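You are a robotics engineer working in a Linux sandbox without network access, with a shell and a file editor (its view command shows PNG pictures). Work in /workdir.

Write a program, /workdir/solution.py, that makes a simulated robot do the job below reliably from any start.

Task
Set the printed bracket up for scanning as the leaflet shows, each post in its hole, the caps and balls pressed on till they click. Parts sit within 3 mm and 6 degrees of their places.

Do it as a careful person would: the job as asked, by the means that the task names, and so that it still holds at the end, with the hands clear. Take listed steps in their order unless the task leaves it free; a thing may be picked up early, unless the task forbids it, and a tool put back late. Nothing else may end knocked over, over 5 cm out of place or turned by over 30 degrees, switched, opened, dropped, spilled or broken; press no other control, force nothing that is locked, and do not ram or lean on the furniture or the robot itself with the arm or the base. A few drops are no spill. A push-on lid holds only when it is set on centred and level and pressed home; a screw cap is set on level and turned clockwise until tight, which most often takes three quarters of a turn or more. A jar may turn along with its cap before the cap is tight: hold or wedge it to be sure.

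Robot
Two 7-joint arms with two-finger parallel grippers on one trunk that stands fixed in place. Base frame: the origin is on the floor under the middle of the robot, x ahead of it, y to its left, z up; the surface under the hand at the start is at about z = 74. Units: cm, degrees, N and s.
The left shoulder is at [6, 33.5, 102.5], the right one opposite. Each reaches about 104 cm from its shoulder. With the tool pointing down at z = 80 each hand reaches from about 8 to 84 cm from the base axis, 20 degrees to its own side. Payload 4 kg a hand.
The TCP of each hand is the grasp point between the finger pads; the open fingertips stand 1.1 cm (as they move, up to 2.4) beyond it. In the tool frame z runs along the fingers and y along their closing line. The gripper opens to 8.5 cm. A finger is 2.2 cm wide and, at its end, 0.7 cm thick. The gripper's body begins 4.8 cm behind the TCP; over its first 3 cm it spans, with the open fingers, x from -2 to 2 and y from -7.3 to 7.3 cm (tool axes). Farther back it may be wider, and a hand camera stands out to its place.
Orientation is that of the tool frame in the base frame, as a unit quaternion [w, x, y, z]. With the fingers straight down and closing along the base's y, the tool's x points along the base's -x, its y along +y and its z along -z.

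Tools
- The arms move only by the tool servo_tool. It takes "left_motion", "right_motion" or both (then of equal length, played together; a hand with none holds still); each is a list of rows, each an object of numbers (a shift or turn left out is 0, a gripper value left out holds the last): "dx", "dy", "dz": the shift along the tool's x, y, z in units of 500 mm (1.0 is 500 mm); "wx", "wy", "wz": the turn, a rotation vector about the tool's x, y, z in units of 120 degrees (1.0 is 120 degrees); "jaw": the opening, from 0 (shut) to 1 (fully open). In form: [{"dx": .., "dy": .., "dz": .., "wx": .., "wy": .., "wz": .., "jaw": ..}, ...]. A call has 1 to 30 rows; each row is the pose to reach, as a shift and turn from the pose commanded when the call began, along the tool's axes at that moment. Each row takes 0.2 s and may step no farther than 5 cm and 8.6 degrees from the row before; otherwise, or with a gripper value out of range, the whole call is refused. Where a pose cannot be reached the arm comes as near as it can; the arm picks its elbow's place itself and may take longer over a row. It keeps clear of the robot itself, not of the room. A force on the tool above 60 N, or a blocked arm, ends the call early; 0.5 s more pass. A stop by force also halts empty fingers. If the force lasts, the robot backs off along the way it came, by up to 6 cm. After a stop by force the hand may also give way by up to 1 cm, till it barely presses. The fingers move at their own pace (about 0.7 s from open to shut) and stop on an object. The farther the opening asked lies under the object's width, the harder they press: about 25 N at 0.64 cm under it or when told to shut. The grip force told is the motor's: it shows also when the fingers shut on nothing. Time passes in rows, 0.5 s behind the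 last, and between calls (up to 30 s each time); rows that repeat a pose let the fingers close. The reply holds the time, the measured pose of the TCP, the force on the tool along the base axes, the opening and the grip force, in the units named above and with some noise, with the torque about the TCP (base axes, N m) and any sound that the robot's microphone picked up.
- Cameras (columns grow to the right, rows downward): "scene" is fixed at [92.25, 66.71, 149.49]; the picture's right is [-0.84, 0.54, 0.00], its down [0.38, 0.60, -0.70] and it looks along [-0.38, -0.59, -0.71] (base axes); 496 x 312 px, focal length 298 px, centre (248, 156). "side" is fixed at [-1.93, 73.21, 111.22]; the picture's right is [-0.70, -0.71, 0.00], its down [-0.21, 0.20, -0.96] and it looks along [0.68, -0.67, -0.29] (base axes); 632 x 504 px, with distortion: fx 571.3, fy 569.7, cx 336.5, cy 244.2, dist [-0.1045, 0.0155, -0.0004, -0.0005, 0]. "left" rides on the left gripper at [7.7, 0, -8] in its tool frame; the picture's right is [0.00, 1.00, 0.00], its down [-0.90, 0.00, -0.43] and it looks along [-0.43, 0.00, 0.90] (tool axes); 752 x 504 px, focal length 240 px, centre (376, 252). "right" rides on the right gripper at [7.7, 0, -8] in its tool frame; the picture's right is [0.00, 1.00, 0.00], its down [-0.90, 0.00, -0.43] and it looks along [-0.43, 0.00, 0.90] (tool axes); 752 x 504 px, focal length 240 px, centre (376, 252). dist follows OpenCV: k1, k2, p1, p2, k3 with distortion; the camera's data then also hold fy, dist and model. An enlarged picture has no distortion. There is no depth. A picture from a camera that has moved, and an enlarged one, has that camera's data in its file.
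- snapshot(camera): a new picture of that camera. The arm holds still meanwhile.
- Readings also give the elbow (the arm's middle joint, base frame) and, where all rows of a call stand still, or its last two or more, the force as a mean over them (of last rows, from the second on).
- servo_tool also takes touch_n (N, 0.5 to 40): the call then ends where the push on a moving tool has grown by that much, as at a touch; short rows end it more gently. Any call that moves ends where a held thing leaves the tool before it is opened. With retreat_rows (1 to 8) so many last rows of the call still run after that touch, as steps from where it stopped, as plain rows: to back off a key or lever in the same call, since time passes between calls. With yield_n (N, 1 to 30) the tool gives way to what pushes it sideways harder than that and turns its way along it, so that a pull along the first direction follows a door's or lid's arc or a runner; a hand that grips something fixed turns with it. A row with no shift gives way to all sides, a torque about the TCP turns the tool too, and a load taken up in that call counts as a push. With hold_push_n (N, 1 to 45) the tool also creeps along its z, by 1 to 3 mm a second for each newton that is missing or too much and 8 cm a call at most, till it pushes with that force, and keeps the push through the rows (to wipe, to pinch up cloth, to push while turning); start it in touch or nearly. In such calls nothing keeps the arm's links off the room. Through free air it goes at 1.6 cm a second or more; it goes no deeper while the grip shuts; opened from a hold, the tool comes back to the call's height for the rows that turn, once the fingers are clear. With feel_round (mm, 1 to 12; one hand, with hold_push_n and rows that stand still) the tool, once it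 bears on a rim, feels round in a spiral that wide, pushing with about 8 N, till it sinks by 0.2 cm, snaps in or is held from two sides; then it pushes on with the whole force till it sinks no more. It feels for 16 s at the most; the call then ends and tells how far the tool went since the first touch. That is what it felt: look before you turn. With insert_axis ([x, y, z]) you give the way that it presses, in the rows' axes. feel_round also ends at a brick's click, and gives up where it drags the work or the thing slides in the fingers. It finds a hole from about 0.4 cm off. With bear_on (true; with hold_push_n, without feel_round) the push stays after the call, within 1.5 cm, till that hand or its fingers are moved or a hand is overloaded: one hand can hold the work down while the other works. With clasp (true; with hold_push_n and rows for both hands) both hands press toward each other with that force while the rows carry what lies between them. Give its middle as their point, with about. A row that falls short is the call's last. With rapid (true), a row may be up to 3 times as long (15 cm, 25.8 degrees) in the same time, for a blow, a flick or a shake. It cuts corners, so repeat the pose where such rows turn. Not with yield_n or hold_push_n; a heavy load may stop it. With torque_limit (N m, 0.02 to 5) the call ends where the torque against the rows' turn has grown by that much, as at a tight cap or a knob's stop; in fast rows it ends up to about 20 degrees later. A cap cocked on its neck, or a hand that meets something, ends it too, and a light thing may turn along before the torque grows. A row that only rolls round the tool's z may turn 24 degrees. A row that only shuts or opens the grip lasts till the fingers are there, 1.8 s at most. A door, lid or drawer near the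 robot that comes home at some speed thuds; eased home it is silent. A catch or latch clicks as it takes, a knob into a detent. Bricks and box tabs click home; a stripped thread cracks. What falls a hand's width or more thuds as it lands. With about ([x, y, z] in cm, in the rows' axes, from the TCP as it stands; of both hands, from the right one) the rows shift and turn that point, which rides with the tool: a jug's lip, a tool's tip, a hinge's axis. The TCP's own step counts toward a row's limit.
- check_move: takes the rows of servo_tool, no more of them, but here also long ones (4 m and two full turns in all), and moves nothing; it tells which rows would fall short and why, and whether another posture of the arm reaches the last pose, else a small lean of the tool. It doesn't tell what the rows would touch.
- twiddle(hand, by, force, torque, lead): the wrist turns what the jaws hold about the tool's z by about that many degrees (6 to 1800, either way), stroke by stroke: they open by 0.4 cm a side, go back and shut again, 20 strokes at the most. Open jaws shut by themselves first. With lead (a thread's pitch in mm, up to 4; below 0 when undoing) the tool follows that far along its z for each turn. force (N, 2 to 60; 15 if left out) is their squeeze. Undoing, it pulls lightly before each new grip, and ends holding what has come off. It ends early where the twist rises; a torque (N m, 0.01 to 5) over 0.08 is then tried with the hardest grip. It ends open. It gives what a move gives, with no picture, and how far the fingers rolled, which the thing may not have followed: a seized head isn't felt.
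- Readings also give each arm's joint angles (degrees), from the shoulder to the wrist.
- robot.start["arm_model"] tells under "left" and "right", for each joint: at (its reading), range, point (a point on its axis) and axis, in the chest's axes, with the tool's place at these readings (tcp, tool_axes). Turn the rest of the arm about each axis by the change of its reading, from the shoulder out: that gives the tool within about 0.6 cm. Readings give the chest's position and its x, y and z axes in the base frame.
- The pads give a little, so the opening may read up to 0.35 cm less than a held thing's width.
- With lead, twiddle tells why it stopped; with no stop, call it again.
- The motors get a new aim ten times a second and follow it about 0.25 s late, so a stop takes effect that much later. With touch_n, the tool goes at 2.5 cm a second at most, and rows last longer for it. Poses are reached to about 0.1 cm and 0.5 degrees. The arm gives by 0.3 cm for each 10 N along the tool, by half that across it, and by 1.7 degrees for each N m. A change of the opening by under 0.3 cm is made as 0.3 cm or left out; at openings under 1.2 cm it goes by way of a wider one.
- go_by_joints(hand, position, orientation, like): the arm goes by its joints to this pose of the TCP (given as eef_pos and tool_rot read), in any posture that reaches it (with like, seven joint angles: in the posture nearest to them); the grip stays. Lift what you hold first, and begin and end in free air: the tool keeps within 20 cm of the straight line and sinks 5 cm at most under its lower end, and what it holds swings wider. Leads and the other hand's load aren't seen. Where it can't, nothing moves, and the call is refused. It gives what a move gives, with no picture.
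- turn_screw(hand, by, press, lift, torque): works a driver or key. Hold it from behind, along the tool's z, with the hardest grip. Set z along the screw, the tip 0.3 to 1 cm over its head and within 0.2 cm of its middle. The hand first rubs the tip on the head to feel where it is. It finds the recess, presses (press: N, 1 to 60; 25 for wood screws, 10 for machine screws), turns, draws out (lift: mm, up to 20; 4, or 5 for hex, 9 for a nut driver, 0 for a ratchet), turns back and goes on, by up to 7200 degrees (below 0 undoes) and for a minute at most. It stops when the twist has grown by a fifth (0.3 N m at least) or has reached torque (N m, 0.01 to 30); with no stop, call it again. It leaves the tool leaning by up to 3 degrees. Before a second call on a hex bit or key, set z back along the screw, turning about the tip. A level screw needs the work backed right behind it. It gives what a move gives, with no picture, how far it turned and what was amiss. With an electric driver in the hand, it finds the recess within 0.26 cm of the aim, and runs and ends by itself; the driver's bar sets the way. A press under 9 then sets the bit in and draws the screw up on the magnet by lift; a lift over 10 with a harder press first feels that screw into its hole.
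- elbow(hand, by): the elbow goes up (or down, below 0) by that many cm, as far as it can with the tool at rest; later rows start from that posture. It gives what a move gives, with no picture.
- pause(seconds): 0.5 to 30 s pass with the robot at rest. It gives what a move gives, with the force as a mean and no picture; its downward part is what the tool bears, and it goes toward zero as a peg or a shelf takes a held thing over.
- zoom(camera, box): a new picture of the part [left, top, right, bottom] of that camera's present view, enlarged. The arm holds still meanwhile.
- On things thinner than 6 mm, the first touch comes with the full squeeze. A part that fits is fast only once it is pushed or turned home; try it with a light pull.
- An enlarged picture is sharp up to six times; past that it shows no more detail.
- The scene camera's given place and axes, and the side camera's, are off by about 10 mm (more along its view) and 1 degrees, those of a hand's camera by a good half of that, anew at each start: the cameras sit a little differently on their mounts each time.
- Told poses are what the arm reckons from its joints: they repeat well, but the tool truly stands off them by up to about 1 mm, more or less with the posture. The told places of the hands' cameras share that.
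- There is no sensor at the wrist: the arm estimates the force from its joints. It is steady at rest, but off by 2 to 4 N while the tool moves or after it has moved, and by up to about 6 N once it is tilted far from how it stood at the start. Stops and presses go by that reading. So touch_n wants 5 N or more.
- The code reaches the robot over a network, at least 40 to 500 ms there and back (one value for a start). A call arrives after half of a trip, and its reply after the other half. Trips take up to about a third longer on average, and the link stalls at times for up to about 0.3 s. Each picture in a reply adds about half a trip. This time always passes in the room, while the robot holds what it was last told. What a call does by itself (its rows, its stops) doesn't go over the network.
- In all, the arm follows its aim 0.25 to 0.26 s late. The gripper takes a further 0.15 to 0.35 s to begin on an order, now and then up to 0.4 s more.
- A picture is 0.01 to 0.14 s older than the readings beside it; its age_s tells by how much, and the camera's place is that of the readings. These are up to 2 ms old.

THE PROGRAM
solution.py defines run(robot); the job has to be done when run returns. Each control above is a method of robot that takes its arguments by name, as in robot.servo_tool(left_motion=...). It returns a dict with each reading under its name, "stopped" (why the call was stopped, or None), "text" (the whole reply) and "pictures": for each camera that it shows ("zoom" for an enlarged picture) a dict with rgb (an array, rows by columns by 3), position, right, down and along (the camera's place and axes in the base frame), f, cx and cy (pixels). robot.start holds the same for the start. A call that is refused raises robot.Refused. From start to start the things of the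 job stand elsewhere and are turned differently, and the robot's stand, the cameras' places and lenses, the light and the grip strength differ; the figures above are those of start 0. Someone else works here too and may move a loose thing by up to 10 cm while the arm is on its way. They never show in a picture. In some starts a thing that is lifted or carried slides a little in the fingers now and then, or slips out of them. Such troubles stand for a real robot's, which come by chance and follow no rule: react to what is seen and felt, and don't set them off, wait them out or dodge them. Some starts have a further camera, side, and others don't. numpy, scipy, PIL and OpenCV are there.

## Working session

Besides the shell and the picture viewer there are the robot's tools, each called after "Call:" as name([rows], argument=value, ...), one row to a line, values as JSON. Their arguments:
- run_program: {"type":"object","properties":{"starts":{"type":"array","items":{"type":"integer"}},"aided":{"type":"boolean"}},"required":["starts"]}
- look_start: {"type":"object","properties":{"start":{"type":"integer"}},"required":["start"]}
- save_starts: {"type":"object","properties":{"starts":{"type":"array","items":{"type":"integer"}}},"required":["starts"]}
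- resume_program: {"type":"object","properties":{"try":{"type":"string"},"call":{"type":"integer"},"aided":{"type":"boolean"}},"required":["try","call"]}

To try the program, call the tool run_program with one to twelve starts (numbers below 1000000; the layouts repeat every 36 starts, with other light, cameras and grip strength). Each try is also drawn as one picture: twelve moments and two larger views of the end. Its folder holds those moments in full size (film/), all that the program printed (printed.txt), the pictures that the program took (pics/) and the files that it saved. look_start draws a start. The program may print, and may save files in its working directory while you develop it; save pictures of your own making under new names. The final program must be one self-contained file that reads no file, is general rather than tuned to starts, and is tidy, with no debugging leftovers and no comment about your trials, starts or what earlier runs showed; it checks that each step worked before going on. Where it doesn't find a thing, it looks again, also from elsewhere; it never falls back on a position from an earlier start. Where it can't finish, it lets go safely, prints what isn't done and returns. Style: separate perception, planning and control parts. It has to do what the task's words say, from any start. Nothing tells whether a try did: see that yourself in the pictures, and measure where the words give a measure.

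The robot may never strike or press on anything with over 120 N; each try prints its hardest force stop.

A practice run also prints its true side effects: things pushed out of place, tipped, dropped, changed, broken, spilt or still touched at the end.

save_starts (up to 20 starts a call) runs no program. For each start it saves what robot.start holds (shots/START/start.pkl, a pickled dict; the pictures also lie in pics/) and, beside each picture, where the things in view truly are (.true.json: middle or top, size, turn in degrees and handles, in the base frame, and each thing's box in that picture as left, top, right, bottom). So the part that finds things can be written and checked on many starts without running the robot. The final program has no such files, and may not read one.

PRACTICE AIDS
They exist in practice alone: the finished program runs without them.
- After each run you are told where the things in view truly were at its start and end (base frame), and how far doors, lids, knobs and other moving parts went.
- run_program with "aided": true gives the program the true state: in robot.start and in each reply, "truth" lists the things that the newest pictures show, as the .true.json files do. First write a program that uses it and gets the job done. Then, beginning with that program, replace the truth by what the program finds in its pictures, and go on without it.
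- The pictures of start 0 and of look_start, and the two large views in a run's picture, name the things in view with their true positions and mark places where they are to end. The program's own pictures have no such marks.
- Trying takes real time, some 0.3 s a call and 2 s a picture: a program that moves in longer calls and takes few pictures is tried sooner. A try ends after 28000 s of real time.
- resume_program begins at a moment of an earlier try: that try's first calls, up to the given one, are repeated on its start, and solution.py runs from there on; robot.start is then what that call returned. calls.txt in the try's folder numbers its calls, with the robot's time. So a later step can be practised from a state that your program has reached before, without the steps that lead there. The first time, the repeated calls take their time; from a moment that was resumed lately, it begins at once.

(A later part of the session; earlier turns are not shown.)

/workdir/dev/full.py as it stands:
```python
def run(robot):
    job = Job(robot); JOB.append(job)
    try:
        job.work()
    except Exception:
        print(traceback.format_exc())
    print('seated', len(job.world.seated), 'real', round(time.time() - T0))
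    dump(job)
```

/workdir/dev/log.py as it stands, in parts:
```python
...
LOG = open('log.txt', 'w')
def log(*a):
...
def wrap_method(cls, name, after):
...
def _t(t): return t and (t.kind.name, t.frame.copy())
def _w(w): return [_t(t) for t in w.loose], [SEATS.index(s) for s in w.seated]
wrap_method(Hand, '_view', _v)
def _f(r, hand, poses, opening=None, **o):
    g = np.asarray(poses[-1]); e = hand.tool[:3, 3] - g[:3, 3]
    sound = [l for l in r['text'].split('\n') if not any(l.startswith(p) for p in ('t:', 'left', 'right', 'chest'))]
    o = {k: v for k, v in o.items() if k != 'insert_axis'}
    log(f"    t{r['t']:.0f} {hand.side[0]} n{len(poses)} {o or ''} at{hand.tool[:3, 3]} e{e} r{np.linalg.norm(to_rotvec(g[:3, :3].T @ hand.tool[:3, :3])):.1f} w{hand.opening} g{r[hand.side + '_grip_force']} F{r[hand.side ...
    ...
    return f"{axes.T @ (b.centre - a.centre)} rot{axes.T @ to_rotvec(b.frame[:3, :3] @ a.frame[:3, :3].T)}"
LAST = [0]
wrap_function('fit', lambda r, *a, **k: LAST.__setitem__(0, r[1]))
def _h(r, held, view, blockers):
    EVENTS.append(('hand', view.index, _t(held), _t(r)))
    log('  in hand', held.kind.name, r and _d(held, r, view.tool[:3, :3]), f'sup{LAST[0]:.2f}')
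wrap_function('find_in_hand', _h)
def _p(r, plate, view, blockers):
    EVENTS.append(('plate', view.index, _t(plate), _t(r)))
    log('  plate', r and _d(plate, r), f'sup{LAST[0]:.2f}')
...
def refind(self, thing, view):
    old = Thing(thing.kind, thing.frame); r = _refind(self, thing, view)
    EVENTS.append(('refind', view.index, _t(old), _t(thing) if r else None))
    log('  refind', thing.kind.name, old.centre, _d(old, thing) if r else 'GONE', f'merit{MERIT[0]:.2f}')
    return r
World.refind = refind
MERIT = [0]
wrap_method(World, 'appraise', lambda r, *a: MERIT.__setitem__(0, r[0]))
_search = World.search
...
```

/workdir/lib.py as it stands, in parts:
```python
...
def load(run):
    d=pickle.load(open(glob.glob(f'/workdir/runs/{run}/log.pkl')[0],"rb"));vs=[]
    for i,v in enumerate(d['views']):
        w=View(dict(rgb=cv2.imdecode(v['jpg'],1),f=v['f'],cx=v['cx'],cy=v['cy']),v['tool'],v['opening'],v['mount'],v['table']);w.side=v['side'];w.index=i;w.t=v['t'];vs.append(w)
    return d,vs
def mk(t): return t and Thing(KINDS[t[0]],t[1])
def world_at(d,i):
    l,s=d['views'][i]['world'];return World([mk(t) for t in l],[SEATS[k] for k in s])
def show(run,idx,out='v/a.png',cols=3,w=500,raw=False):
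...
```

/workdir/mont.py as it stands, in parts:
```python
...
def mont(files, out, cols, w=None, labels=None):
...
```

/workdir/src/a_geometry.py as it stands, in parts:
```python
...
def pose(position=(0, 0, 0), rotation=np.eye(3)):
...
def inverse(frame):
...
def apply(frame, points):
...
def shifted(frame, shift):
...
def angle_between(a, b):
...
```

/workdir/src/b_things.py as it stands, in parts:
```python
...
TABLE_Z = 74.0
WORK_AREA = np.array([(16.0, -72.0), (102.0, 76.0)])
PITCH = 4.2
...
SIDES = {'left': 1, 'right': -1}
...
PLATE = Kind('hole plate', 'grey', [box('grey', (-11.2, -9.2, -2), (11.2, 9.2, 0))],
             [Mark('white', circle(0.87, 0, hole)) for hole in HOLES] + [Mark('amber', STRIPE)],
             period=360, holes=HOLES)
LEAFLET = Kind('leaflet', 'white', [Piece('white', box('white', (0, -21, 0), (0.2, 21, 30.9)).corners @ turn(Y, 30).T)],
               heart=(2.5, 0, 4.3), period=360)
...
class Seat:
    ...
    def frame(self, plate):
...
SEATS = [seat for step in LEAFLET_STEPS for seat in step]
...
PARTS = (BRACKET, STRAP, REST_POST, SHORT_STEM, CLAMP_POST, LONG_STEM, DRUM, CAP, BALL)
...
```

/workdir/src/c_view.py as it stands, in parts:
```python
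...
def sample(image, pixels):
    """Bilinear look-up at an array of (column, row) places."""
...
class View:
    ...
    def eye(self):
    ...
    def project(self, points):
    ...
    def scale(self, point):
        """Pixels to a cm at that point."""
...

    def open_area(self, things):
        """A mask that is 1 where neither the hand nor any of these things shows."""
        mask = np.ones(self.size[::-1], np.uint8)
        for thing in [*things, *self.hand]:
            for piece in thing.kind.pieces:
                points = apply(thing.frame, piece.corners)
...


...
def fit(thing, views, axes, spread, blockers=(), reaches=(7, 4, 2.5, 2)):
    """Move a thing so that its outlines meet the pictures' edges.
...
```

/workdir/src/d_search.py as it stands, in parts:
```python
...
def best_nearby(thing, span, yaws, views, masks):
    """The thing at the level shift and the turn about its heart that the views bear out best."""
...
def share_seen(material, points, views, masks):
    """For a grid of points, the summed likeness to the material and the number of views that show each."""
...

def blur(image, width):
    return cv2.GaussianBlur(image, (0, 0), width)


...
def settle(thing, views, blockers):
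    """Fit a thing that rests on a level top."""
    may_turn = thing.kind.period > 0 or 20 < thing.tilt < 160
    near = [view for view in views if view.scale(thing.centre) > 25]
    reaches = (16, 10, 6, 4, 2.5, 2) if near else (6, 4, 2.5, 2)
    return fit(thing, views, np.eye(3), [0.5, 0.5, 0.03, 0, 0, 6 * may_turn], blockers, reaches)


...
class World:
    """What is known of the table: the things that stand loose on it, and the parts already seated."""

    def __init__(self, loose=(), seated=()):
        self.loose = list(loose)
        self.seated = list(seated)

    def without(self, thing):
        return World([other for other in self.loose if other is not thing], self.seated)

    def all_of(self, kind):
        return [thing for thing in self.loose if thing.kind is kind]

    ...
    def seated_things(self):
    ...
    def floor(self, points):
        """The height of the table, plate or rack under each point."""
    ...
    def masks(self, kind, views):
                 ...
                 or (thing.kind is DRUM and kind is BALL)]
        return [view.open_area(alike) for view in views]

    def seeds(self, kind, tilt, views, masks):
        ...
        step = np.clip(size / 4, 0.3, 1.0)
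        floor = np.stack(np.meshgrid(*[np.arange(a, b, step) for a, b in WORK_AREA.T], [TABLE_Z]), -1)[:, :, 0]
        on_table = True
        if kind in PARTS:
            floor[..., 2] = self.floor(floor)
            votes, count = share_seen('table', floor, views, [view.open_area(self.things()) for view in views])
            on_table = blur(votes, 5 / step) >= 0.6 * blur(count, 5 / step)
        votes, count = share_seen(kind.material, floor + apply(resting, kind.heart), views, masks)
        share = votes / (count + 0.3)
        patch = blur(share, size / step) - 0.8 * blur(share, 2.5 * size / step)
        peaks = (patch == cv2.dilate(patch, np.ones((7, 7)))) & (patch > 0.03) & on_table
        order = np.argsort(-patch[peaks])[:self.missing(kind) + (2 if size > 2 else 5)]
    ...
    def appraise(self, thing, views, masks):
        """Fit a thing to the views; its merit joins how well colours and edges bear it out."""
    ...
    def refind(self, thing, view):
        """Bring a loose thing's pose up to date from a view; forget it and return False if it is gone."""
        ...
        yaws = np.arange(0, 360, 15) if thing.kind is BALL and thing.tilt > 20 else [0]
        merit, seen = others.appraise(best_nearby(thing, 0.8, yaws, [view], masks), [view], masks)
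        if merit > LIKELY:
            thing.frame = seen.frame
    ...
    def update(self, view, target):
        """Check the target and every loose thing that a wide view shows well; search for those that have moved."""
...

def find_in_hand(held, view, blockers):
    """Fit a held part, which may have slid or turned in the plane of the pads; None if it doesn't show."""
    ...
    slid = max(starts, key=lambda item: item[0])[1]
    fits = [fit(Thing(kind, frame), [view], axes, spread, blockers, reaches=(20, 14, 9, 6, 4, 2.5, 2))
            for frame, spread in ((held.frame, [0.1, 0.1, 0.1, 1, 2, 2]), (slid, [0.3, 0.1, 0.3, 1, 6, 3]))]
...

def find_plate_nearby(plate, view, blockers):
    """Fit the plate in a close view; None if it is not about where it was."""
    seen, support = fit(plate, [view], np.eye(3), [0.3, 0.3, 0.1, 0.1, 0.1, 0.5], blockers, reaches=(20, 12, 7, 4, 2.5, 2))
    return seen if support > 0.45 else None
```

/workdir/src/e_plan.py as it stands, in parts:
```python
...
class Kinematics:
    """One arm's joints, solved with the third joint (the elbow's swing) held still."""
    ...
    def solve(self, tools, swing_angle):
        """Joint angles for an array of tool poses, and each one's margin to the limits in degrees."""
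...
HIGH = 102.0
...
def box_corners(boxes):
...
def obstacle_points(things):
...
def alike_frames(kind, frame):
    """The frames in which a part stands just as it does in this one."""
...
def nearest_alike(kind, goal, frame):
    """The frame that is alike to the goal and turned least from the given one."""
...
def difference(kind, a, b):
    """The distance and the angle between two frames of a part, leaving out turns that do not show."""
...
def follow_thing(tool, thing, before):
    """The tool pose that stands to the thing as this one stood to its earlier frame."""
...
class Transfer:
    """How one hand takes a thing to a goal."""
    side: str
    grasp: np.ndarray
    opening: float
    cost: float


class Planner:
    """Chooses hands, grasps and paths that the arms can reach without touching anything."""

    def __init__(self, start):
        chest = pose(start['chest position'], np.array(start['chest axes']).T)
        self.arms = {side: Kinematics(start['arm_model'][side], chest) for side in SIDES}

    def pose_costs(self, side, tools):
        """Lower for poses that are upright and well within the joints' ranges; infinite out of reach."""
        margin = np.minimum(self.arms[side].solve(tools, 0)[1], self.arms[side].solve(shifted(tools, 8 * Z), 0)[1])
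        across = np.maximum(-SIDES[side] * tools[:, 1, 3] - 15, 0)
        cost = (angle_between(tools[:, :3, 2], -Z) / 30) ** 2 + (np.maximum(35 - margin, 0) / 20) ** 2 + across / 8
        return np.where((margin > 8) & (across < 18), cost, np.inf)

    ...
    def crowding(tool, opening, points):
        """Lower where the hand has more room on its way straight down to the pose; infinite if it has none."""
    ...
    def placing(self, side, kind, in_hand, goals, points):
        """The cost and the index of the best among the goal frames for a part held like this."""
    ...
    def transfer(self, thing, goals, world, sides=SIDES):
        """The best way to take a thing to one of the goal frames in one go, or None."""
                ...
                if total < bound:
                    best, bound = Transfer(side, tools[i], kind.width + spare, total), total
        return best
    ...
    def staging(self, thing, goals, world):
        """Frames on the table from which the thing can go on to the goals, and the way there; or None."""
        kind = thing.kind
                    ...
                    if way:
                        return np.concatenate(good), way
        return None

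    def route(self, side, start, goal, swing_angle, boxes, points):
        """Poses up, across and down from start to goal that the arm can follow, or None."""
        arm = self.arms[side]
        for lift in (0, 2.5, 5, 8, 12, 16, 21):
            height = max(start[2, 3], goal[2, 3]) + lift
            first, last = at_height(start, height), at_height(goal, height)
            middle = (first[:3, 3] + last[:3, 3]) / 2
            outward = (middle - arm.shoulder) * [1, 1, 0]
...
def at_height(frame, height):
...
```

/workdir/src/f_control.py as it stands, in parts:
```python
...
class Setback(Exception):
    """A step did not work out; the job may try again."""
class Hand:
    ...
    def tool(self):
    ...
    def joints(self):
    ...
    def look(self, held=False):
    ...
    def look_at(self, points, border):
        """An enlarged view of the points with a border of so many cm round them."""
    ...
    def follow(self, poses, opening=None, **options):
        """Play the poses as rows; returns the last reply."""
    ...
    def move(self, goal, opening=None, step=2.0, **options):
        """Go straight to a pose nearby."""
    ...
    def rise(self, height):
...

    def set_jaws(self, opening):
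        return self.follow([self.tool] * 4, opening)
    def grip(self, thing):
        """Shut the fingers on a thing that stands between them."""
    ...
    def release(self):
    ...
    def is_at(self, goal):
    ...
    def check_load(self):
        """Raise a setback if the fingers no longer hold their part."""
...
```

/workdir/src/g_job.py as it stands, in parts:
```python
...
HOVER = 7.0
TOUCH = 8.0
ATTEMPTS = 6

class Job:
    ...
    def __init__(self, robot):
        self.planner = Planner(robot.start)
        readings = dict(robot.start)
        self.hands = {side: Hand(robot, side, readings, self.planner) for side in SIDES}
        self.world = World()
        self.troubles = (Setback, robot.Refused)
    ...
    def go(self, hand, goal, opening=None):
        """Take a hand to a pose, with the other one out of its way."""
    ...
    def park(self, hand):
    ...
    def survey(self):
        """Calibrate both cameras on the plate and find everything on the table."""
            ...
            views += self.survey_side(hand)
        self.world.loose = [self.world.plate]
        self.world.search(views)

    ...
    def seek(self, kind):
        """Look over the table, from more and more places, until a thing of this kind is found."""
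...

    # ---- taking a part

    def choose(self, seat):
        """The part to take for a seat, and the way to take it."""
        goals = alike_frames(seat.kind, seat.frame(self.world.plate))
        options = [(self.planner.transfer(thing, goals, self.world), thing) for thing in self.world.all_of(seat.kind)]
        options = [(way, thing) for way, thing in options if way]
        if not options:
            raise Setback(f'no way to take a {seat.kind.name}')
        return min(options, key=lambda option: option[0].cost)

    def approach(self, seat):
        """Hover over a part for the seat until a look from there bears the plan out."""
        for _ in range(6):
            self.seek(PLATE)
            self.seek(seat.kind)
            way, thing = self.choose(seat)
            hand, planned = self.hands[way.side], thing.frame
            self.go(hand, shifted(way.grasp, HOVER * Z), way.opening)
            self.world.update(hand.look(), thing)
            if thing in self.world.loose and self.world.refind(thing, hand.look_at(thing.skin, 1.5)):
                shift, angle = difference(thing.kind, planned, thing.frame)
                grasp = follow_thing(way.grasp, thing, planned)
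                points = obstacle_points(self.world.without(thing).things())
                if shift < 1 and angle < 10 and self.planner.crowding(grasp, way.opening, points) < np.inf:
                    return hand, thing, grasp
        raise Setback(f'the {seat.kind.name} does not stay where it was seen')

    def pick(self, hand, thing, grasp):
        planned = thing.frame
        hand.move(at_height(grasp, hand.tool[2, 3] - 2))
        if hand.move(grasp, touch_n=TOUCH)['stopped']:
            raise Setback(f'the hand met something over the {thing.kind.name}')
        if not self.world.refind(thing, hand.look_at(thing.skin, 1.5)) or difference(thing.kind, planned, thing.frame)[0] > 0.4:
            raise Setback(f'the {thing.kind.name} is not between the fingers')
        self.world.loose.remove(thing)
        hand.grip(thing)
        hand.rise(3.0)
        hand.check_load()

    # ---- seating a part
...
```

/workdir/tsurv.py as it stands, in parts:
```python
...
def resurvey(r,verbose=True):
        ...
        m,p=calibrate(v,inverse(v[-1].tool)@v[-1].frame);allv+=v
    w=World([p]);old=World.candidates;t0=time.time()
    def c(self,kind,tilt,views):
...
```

View /workdir/v/a.png

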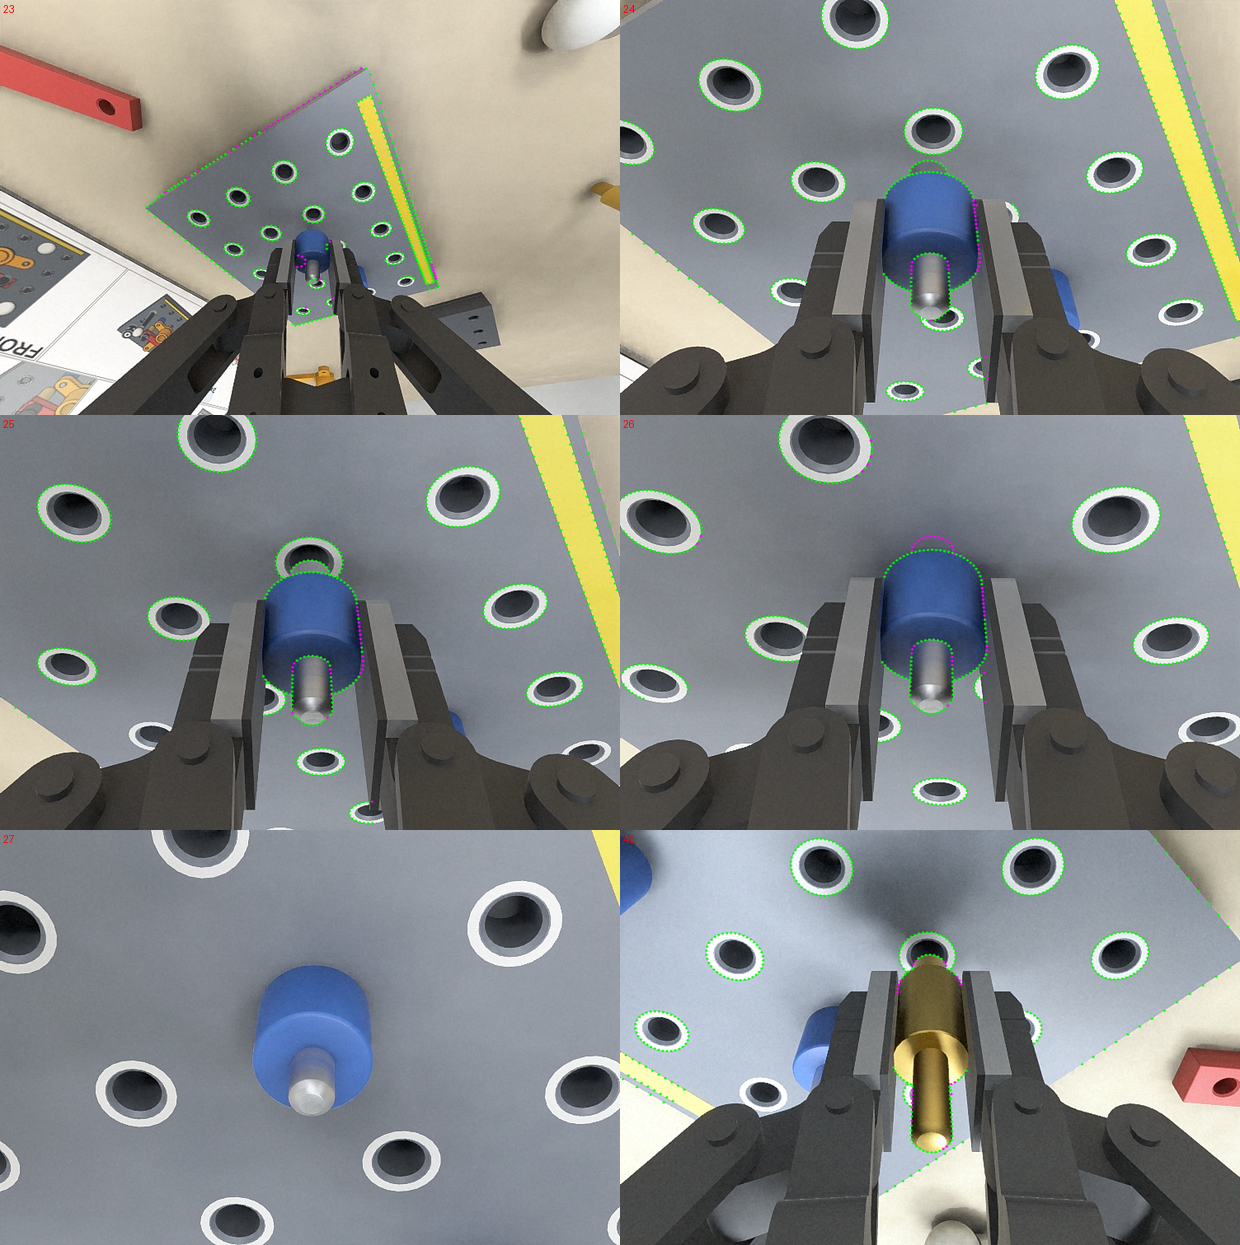

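```bash
cd /workdir; python - <<'EOF'
p='/workdir/src/g_job.py';s=open(p).read()
s=s[:s.index("    # ---- taking a part")]+'''    # ---- taking a part

    def approach(self, seat):
        """Hover over a part for the seat until a look from there bears the plan out."""
        for _ in range(6):
            self.seek(PLATE)
            self.seek(seat.kind)
            way = self.planner.way_to_seat(seat, self.world)
            if not way:
                raise Setback(f'there is no way to take a {seat.kind.name}')
            hand, thing, planned = self.hands[way.side], way.thing, way.thing.frame
            self.go(hand, shifted(way.grasp, HOVER * Z), way.opening)
            self.world.update(hand.look(), thing)
            if thing in self.world.loose and self.world.refind(thing, hand.look_at(thing.skin, 1.5)):
                shift, angle = difference(thing.kind, planned, thing.frame)
                way.grasp = follow_thing(way.grasp, thing, planned)
                points = obstacle_points(self.world.without(thing).things())
                if shift < 1 and angle < 10 and self.planner.crowding(way.grasp, way.opening, points) < np.inf:
                    return way
        raise Setback(f'the {seat.kind.name} does not stay where it was seen')

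    def pick(self, way):
        hand, thing, planned = self.hands[way.side], way.thing, way.thing.frame
        hand.move(shifted(way.grasp, (HOVER - 1.5) * Z))
        if hand.move(way.grasp, touch_n=TOUCH)['stopped']:
            raise Setback(f'the hand met something over the {thing.kind.name}')
        if not self.world.refind(thing, hand.look_at(thing.skin, 1.5)) or difference(thing.kind, planned, thing.frame)[0] > 0.4:
            raise Setback(f'the {thing.kind.name} is not between the fingers')
        self.world.loose.remove(thing)
        hand.grip(thing)
        hand.rise(3.0)
        hand.check_load()
        return hand

    # ---- putting a part down

    def tool_for(self, hand, goals):
        """The best pose of the tool for bringing its part to one of the goal frames."""
        points = obstacle_points(self.world.things())
        _, best = self.planner.placing(hand.side, hand.load.kind, hand.load.frame, goals, points)
        if best is None:
            raise Setback(f'the {hand.load.kind.name} cannot be put in place as it is held')
        return goals[best] @ inverse(hand.load.frame)

    def sight_load(self, hand, also=()):
        """Bring the held part's pose in the hand up to date from a close view that also shows these points."""
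        view = hand.look_at(np.array([*hand.held.skin, *also]), 2.5)
        held = find_in_hand(hand.held, view)
        if not held:
            raise Setback(f'the {hand.load.kind.name} does not show in the fingers')
        hand.load.frame = inverse(hand.tool) @ held.frame
        return view

    def set_down(self, hand, goals):
        """Put the held part on the table, in one of the goal frames."""
        self.go(hand, shifted(self.tool_for(hand, goals), 3 * Z))
        self.world.update(hand.look(held=True), None)
        goal = self.tool_for(hand, goals)
        hand.move(shifted(goal, 3 * Z))
        hand.push(goal, 3, 0.8, TOUCH)
        self.world.loose.append(hand.held)
        hand.release()
        hand.rise(HOVER)

    def sight_seat(self, hand, seat):
        """From one close view of the held part and its seat: the pose of the tool that would seat it."""
        view = self.sight_load(hand, apply(seat.frame(self.world.plate), seat.kind.corners))
        plate = find_plate_nearby(self.world, view, hand.held)
        if not plate:
            raise Setback('the plate is not where it was')
        return nearest_alike(seat.kind, seat.frame(plate), hand.held.frame) @ inverse(hand.load.frame)

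    def line_up(self, hand, seat):
        """Hold the part straight over its seat; returns the pose of the tool that would seat it."""
        above = (seat.kind.entry + 2.0) * Z
        for _ in range(4):
            self.seek(PLATE)
            goal = self.tool_for(hand, alike_frames(seat.kind, seat.frame(self.world.plate)))
            self.go(hand, shifted(goal, above))
            self.world.update(hand.look(held=True), self.world.plate)
            if self.world.plate and np.linalg.norm(seat.frame(self.world.plate)[:2, 3] - hand.held.frame[:2, 3]) < 1.5:
                goal = self.sight_seat(hand, seat)
                if hand.is_at(shifted(goal, above)):
                    return goal
        raise Setback(f'the {seat.kind.name} does not stay lined up')

    def insert(self, hand, seat):
        """Bring the part down into its seat; it stays in the fingers."""
        kind = seat.kind
        goal = self.line_up(hand, seat)
        hand.move(shifted(goal, (kind.entry + 0.3) * Z), step=1.0)
        hand.push(goal, kind.entry + 0.3, 1.0, 16)
        if hand.tool[2, 3] > goal[2, 3] + (0.7 if kind.clicks else 0.25):
            hand.feel_way_in()
        if kind.clicks:
            hand.push(hand.tool, 0, 2.0, 32)
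        goal = self.sight_seat(hand, seat)
        miss = hand.held.frame[:3, 3] - (goal @ hand.load.frame)[:3, 3]
        if np.linalg.norm(miss[:2]) > 0.3 or miss[2] > 0.6:
            raise Setback(f'the {kind.name} did not go into its seat')

    def place(self, seat):
        hand = next((hand for hand in self.hands.values() if hand.load), None)
        while not hand:
            way = self.approach(seat)
            hand = self.pick(way)
            if way.stopover is not None:
                self.set_down(hand, way.stopover)
                hand = None
        self.insert(hand, seat)
        hand.release()
        hand.rise(HOVER)
        self.world.seated.append(seat)
        hand.look_at(apply(seat.frame(self.world.plate), seat.kind.corners), 2.5)

    def back_off(self):
        """After a setback, lift a low hand clear and see how things stand."""
        for hand in self.hands.values():
            if hand.tool[2, 3] < HIGH - 3:
                if not hand.load and hand.opening < 1:
                    hand.set_jaws(1.5)
                hand.move(at_height(hand.tool, min(hand.tool[2, 3] + HOVER, TABLE_Z + 20)))
                self.world.update(hand.look(held=bool(hand.load)), None)

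    def work(self):
        self.survey()
        for seat in SEATS:
            for attempt in range(ATTEMPTS):
                try:
                    self.place(seat)
                    break
                except self.troubles as trouble:
                    print(f'{seat.kind.name}: {trouble}')
                    self.back_off()
            else:
                return
        for hand in self.hands.values():
            self.park(hand)


LOOKOUTS = [(55, 25, 0), (55, -25, 0), (62, -25, 180), (62, 25, 180)]
'''
s=s.replace("ATTEMPTS = 6","ATTEMPTS = 4")
s=s.replace('''        self.planner = Planner(robot.start)
        readings = dict(robot.start)
''','''        readings = dict(robot.start)
        self.planner = Planner(readings)
''')
open(p,'w').write(s)

p='/workdir/src/f_control.py';s=open(p).read()
s=s.replace('''    def set_jaws(self, opening):''','''    def push(self, goal, above, beyond, force):
        """Go slowly straight down, from above a pose to beyond it, until that force is met."""
        return self.follow([shifted(goal, height * Z) for height in np.arange(above, -beyond, -0.15)[1:]], touch_n=force)

    def feel_way_in(self):
        down = self.tool[:3, :3].T @ -Z
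        return self.follow([self.tool] * 3, hold_push_n=14, feel_round=3, insert_axis=down.tolist())

    def set_jaws(self, opening):''')
open(p,'w').write(s)

p='/workdir/src/e_plan.py';s=open(p).read()
s=s.replace('''    """How one hand takes a thing to a goal."""
    side: str
    grasp: np.ndarray
    opening: float
    cost: float
''','''    """How one hand takes a thing to a goal, or to a stopover on the table."""
    thing: Thing
    side: str
    grasp: np.ndarray
    opening: float
    cost: float
    stopover: np.ndarray = None
''')
s=s.replace('''    def __init__(self, start):
        chest = pose(start['chest position'], np.array(start['chest axes']).T)
        self.arms = {side: Kinematics(start['arm_model'][side], chest) for side in SIDES}
''','''    def __init__(self, readings):
        chest = pose(readings['chest position'], np.array(readings['chest axes']).T)
        self.arms = {side: Kinematics(readings['arm_model'][side], chest) for side in SIDES}
        self.readings = readings
''')
s=s.replace('''        margin = np.minimum(self.arms[side].solve(tools, 0)[1], self.arms[side].solve(shifted(tools, 8 * Z), 0)[1])
        across = np.maximum(-SIDES[side] * tools[:, 1, 3] - 15, 0)
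        cost = (angle_between(tools[:, :3, 2], -Z) / 30) ** 2 + (np.maximum(35 - margin, 0) / 20) ** 2 + across / 8
''','''        joints, margin = self.arms[side].solve(tools, 0)
        margin = np.minimum(margin, self.arms[side].solve(shifted(tools, 8 * Z), 0)[1])
        across = np.maximum(-SIDES[side] * tools[:, 1, 3] - 15, 0)
        roll = np.abs(joints[:, 6] - self.readings[f'{side}_joint angles'][6])
        cost = ((angle_between(tools[:, :3, 2], -Z) / 30) ** 2 + (np.maximum(35 - margin, 0) / 20) ** 2
                + across / 8 + roll / 500)
''')
s=s.replace("Transfer(side, tools[i], kind.width + spare, total)","Transfer(thing, side, tools[i], kind.width + spare, total)")
s=s.replace('''                    if way:
                        return np.concatenate(good), way
        return None
''','''                    if way:
                        way.stopover = np.concatenate(good)
                        return way
        return None

    def way_to_seat(self, seat, world):
        """The best transfer that brings a part to the seat or nearer to it, or None."""
        goals = alike_frames(seat.kind, seat.frame(world.plate))
        things = world.all_of(seat.kind)
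        direct = [way for thing in things if (way := self.transfer(thing, goals, world))]
        if direct:
            return min(direct, key=lambda way: way.cost)
        return next((way for thing in things if (way := self.staging(thing, goals, world))), None)
''')
s=s.replace('''        """Frames on the table from which the thing can go on to the goals, and the way there; or None."""''','''        """A transfer to a stopover on the table from which the thing can go on to the goals, or None."""''')
s=s.replace('''        for lift in (0, 2.5, 5, 8, 12, 16, 21):
            height = max(start[2, 3], goal[2, 3]) + lift
            first, last = at_height(start, height), at_height(goal, height)
''','''        depth = max(-(box_corners(boxes) @ end[2, :3]).min() for end in (start, goal))
        lowest = TABLE_Z + 7 + depth if np.linalg.norm((start - goal)[:2, 3]) > 5 else 0
        for lift in (0, 2.5, 5, 8, 12, 16, 21):
            height = max(min(start[2, 3], goal[2, 3]), lowest) + lift
            first, last = (at_height(end, max(end[2, 3], height)) for end in (start, goal))
''')
open(p,'w').write(s)

p='/workdir/src/d_search.py';s=open(p).read()
s=s.replace("def find_in_hand(held, view, blockers):","def find_in_hand(held, view):")
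s=s.replace("[view], axes, spread, blockers, reaches=(20, 14, 9, 6, 4, 2.5, 2))","[view], axes, spread, reaches=(20, 14, 9, 6, 4, 2.5, 2))")
s=s.replace('''def find_plate_nearby(plate, view, blockers):
    """Fit the plate in a close view; None if it is not about where it was."""
    seen, support = fit(plate, [view], np.eye(3), [0.3, 0.3, 0.1, 0.1, 0.1, 0.5], blockers, reaches=(20, 12, 7, 4, 2.5, 2))
''','''def find_plate_nearby(world, view, held):
    """Fit the plate in a close view; None if it is not about where it was."""
    seen, support = fit(world.plate, [view], np.eye(3), [0.3, 0.3, 0.1, 0.1, 0.1, 0.5], [held, *world.seated_things()],
                        reaches=(20, 12, 7, 4, 2.5, 2))
''')
s=s.replace('''    near = [view for view in views if view.scale(thing.centre) > 25]
    reaches = (16, 10, 6, 4, 2.5, 2) if near else (6, 4, 2.5, 2)
''','''    scale = max(view.scale(thing.centre) for view in views)
    reaches = [reach for reach in (16, 10) if reach < 0.7 * scale] + [6, 4, 2.5, 2]
''')
s=s.replace('''        merit, seen = others.appraise(best_nearby(thing, 0.8, yaws, [view], masks), [view], masks)
''','''        others.seated = []
        view.hand += self.seated_things()
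        starts = [thing, best_nearby(thing, 0.8, yaws, [view], masks)]
        merit, seen = max((others.appraise(start, [view], masks) for start in starts), key=lambda item: item[0])
'''.replace('''        others.seated = []
        view.hand += self.seated_things()
''',''))
s=s.replace('''    def without(self, thing):
        return World([other for other in self.loose if other is not thing], self.seated)
''','''    def without(self, thing):
        """The world less one loose thing; without the plate, what is seated on it stays where it was."""
        loose = [other for other in self.loose if other is not thing]
        return World(loose + self.seated_things()) if thing.kind is PLATE else World(loose, self.seated)
''')
s=s.replace('''        on_table = True
        if kind in PARTS:
            floor[..., 2] = self.floor(floor)
            votes, count = share_seen('table', floor, views, [view.open_area(self.things()) for view in views])
            on_table = blur(votes, 5 / step) >= 0.6 * blur(count, 5 / step)
''','''        on_table = True
        if kind is not PLATE:
            floor[..., 2] = self.floor(floor) if kind in PARTS else TABLE_Z
            votes, count = share_seen('table', floor, views, [view.open_area(self.things()) for view in views])
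            on_table = blur(votes, (4 + size) / step) >= 0.6 * blur(count, (4 + size) / step)
''')
s=s.replace("- 0.8 * blur(share, 2.5 * size / step)","- 0.6 * blur(share, 2.5 * size / step)")
open(p,'w').write(s)
p='/workdir/src/b_things.py';s=open(p).read()
s=s.replace("WORK_AREA = np.array([(16.0, -72.0), (102.0, 76.0)])","WORK_AREA = np.array([(16.0, -64.0), (102.0, 70.0)])")
open(p,'w').write(s)

p='/workdir/dev/log.py';s=open(p).read()
s=s.replace("def _h(r, held, view, blockers):","def _h(r, held, view):").replace("def _p(r, plate, view, blockers):\n","def _p(r, world, view, held):\n    plate = world.plate\n")
s=s.replace("LAST = [0]\nwrap_function('fit', lambda r, *a, **k: LAST.__setitem__(0, r[1]))","LAST = []\nwrap_function('fit', lambda r, *a, **k: LAST.append(r[1]))")
s=s.replace("view.tool[:3, :3]), f'sup{LAST[0]:.2f}')","view.tool[:3, :3]), f'sup{LAST[-2]:.2f}/{LAST[-1]:.2f}')").replace("f'sup{LAST[0]:.2f}')","f'sup{LAST[-1]:.2f}')")
s=s.replace("MERIT = [0]\nwrap_method(World, 'appraise', lambda r, *a: MERIT.__setitem__(0, r[0]))","MERIT = []\nwrap_method(World, 'appraise', lambda r, *a: MERIT.append(r[0]))").replace("f'merit{MERIT[0]:.2f}')","f'merit{MERIT[-2]:.2f}/{MERIT[-1]:.2f}')")
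s=s.replace("    o = {k: v","    sound = [l.split(';')[0].replace('the force on the tool changed by as much as was asked', 'TOUCH').replace('(left hand)', '').replace('(right hand)', '') for l in sound]\n    o = {k: v")
s+='''wrap_method(Planner, 'way_to_seat', lambda r, *a: log('  way', r and f"{r.side} cost{r.cost:.1f} tilt{angle_between(r.grasp[:3, 2], -Z):.0f} at{r.grasp[:3, 3]} open{r.opening:.1f} {'' if r.stopover is None else 'STOPOVER'}"))
_print = print
def print(*a, **k):
    _print(*a, **k)
    if 'file' not in k: _print('PRINT', *a, file=LOG, flush=True)
'''
open(p,'w').write(s)
p='/workdir/lib.py';s=open(p).read()
s=s.replace("cv2.imdecode(v['jpg'],1)","cv2.imdecode(v['jpg'],1)")
open(p,'w').write(s)
EOF
python tsurv.py 008_start8 009_start0; ./mk.sh dev/log.py dev/full.py
```

```text
   leaflet 0 [(0.72, 90, -6)]
   wide rack 0 [(0.88, 59, 18), (0.35, 66, -32), (0.31, 74, 0)]
   long rack 0 [(0.83, 63, -34)]
   bracket 0 [(0.92, 75, 16)]
   strap 0 [(0.87, 82, -34)]
   rest post 0 [(0.76, 42, 18), (0.67, 40, 7), (0.27, 68, 21)]
   rest post 90 [(0.73, 68, 21), (0.28, 42, 18), (0.27, 40, 7)]
   short stem 0 [(0.56, 51, -6)]
   short stem 97 []
   clamp post 0 [(0.81, 82, 33), (0.77, 87, 28)]
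   long stem 0 [(0.46, 64, -27), (0.44, 64, -37), (0.39, 63, -36), (0.37, 64, -27)]
   long stem 93 []
   target drum 0 [(0.73, 52, -22)]
   cap 0 [(0.75, 70, 33), (0.75, 79, 27)]
   ball 76.4 [(0.69, 73, -25), (0.58, 51, -50), (0.49, 73, -47), (0.28, 96, 66)]
   ball 0 [(0.41, 73, -25), (0.33, 73, -47), (0.31, 51, -49)]
008_start8 13 max err 0.72 [] []
   leaflet 0 [(0.85, 84, -4)]
   wide rack 0 [(0.41, 15, -1), (0.4, 15, 35), (0.34, 15, -31)]
   long rack 0 [(0.42, 17, 33), (0.39, 17, -29), (0.37, 57, 23)]
   bracket 0 [(0.95, 83, 35)]
   strap 0 [(0.97, 70, -22)]
   rest post 0 [(0.81, 43, 20), (0.79, 69, 47), (0.79, 87, 22)]
   short stem 0 [(0.71, 66, -31)]
   clamp post 0 [(0.89, 40, 6), (0.83, 69, 32)]
   long stem 0 [(0.3, 88, -64)]
   long stem 93 [(0.28, 58, -25)]
   target drum 0 [(0.79, 47, -45)]
   cap 0 [(0.9, 59, 45), (0.87, 65, 17), (0.34, 57, -23), (0.3, 58, 31), (0.3, 18, -10), (0.28, 19, 7)]
   ball 76.4 [(0.32, 20, 70), (0.27, 19, 63)]
   ball 0 [(0.46, 52, -18), (0.42, 48, -26), (0.4, 43, -8)]
009_start0 12 max err 0.63 ['MISS long stem [56.3, -24.4, 79.2] -1.0', 'MISS long stem [57.2, -33.5, 79.2] -1.0'] ['long stem']
```

```bash
cd /workdir; cat > t1.py <<'EOF'
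exec(open('lib.py').read())
def calib(r):
    d,vs=load(r);allv=[]
    for side in SIDES:
        v=[x for x in vs if x.side==side][:6]
        for x in v: x.frame=x.tool@d['mounts'][side]
        allv+=v
    return d,allv
ims=[]
for r in sys.argv[1:]:
    d,vs=calib(r)
    g=np.stack(np.meshgrid(np.arange(0,115,.4),np.arange(-90,90,.4),[74.]),-1)[:,:,0]
    m=[v.open_area([]) for v in vs]
    col=sum(sample(v.rgb,v.project(g))*sample(k,v.project(g))[...,None] for v,k in zip(vs,m))/(1e-3+sum(sample(k,v.project(g)) for v,k in zip(vs,m)))[...,None]
    ims.append(Image.fromarray(col.astype('u1')))
    for mat in ('table','dark','white'):
        a,c=share_seen(mat,g,vs,m);ims.append(Image.fromarray((255*a/(c+.01)).astype('u1')))
mont(ims,'v/a.png',4)
EOF
python t1.py 008_start8 009_start0
```

```text
(no output)
```

View /workdir/v/a.png

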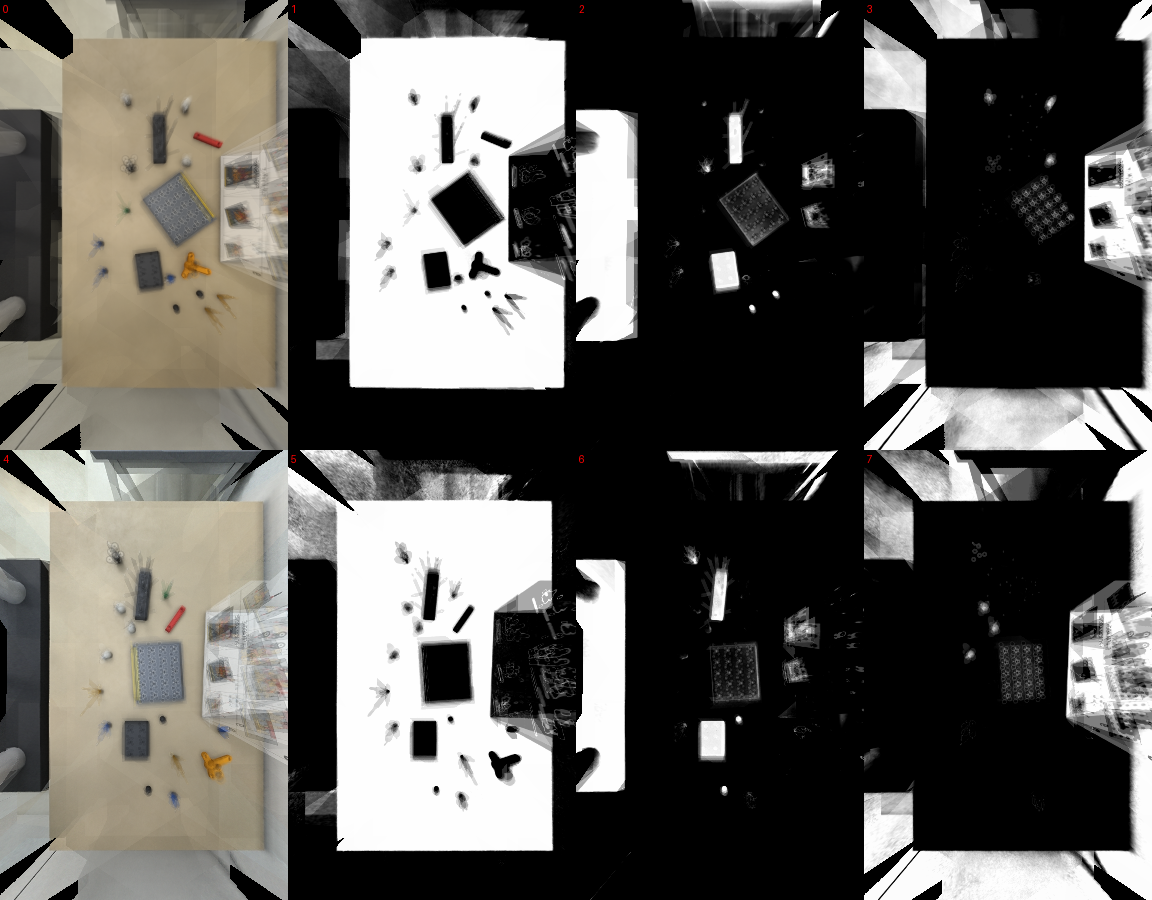

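```bash
cd /workdir; python - <<'EOF'
p='/workdir/src/b_things.py';s=open(p).read()
s=s.replace("WORK_AREA = np.array([(16.0, -64.0), (102.0, 70.0)])","TABLE_SIZE = np.array([86.0, 140.0])\nWITHIN_TABLE = np.array([(30.0, -58.0), (98.0, 58.0)])")
open(p,'w').write(s)
p='/workdir/src/c_view.py';s=open(p).read()
s=s.replace('''    def open_area(self, things):''','''    def over(self, area):
        """A mask that is 1 where the picture has this rectangle of the table's plane for its background."""
        columns, rows = (np.arange(n, dtype=np.float32) - middle for n, middle in zip(self.size, self.middle))
        rays = [right * columns + down * rows[:, None] + along * self.focal for right, down, along in self.frame[:3, :3]]
        reach = (self.eye[2] - TABLE_Z) / np.maximum(-rays[2], 1e-3)
        x, y = (self.eye[i] + reach * rays[i] for i in (0, 1))
        return (x > area[0, 0]) & (x < area[1, 0]) & (y > area[0, 1]) & (y < area[1, 1])

    def open_area(self, things):''')
open(p,'w').write(s)
p='/workdir/src/d_search.py';s=open(p).read()
s=s.replace('''        on_table = True
        if kind is not PLATE:
            floor[..., 2] = self.floor(floor) if kind in PARTS else TABLE_Z
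            votes, count = share_seen('table', floor, views, [view.open_area(self.things()) for view in views])
            on_table = blur(votes, (4 + size) / step) >= 0.6 * blur(count, (4 + size) / step)
''','''        if kind in PARTS:
            floor[..., 2] = self.floor(floor)
''')
s=s.replace(" & (patch > 0.03) & on_table"," & (patch > 0.03)")
s=s.replace("        floor = np.stack(np.meshgrid(*[np.arange(a, b, step) for a, b in WORK_AREA.T], [TABLE_Z]), -1)[:, :, 0]\n","        floor = table_grid(self.table, step)\n")
s=s.replace("        return [view.open_area(alike) for view in views]","        return [view.open_area(alike) * (kind is LEAFLET or view.over(self.table)) for view in views]")
s=s.replace('''def blur(image, width):''','''def table_grid(area, step):
    return np.stack(np.meshgrid(*[np.arange(a, b, step) for a, b in np.transpose(area)], [TABLE_Z]), -1)[:, :, 0]


def find_table(views):
    """The lowest and the highest corner of the table top, less a narrow border."""
    grid = table_grid([(-10, -110), (140, 110)], 0.5)
    votes, count = share_seen('table', grid, views, [view.open_area([]) for view in views])
    evidence = cv2.boxFilter((votes - 0.5 * count) / (count + 0.1), -1, tuple(int(n) for n in TABLE_SIZE / 0.5))
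    middle = grid.reshape(-1, 3)[evidence.argmax(), :2]
    return middle + np.array([[-1], [1]]) * (TABLE_SIZE / 2 - 1.5)


def blur(image, width):''')
s=s.replace('''    def __init__(self, loose=(), seated=()):
        self.loose = list(loose)
        self.seated = list(seated)
''','''    def __init__(self, loose=(), seated=(), table=WITHIN_TABLE):
        self.loose = list(loose)
        self.seated = list(seated)
        self.table = table
''')
s=s.replace("        return World(loose + self.seated_things()) if thing.kind is PLATE else World(loose, self.seated)","""        if thing.kind is PLATE:
            return World(loose + self.seated_things(), [], self.table)
        return World(loose, self.seated, self.table)""")
open(p,'w').write(s)
p='/workdir/src/g_job.py';s=open(p).read()
s=s.replace("        self.world.loose = [self.world.plate]\n","        self.world = World([self.world.plate], table=find_table(views))\n")
open(p,'w').write(s)
p='/workdir/tsurv.py';s=open(p).read()
s=s.replace("w=World([p]);","w=World([p],table=find_table(allv));print(w.table.ravel());")
open(p,'w').write(s)
p='/workdir/dev/log.py';s=open(p).read()
s=s.replace("[SEATS.index(s) for s in w.seated]","[SEATS.index(s) for s in w.seated], w.table")
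open(p,'w').write(s)
p='/workdir/lib.py';s=open(p).read()
s=s.replace("l,s=d['views'][i]['world'];return World([mk(t) for t in l],[SEATS[k] for k in s])","l,s,*tb=d['views'][i]['world'];return World([mk(t) for t in l],[SEATS[k] for k in s],*tb)")
open(p,'w').write(s)
EOF
python tsurv.py 008_start8 009_start0; ./mk.sh dev/log.py dev/full.py
```

```text
[ 26.  -73.5 109.   63.5]
   leaflet 0 [(0.72, 90, -6)]
   wide rack 0 [(0.9, 59, 18), (0.35, 66, -32)]
   long rack 0 [(0.83, 63, -34)]
   bracket 0 [(0.91, 75, 16)]
   strap 0 [(0.87, 82, -34)]
   rest post 0 [(0.75, 42, 18), (0.67, 40, 7), (0.26, 68, 21)]
   rest post 90 [(0.72, 68, 21), (0.33, 41, 18), (0.31, 40, 7)]
   short stem 0 [(0.56, 51, -6)]
   short stem 97 []
   clamp post 0 [(0.81, 82, 33), (0.77, 87, 28)]
   long stem 0 [(0.45, 64, -27), (0.42, 64, -37), (0.38, 64, -27), (0.38, 63, -36)]
   long stem 93 []
   target drum 0 [(0.73, 52, -22)]
   cap 0 [(0.75, 70, 33), (0.75, 79, 27)]
   ball 76.4 [(0.69, 73, -25), (0.58, 51, -50), (0.48, 73, -47)]
   ball 0 [(0.42, 73, -25), (0.33, 73, -47), (0.31, 51, -49)]
008_start8 14 max err 0.73 [] []
[ 21. -68. 104.  69.]
   leaflet 0 [(0.85, 84, -4)]
   wide rack 0 [(0.91, 55, 25), (0.37, 59, -29), (0.29, 68, 3)]
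   long rack 0 [(0.85, 57, -31)]
   bracket 0 [(0.95, 83, 35)]
   strap 0 [(0.97, 70, -22)]
   rest post 0 [(0.81, 43, 20), (0.79, 69, 47), (0.79, 87, 22)]
   short stem 0 [(0.71, 66, -31)]
   clamp post 0 [(0.89, 40, 6), (0.83, 69, 32)]
   long stem 0 [(0.73, 57, -34), (0.69, 56, -24), (0.51, 57, -34), (0.48, 56, -24)]
   target drum 0 [(0.79, 47, -45)]
   cap 0 [(0.9, 59, 45), (0.88, 65, 17), (0.3, 83, 16)]
   ball 76.4 [(0.75, 43, -8), (0.75, 52, -18), (0.65, 49, -26)]
009_start0 10 max err 0.12 [] []
```

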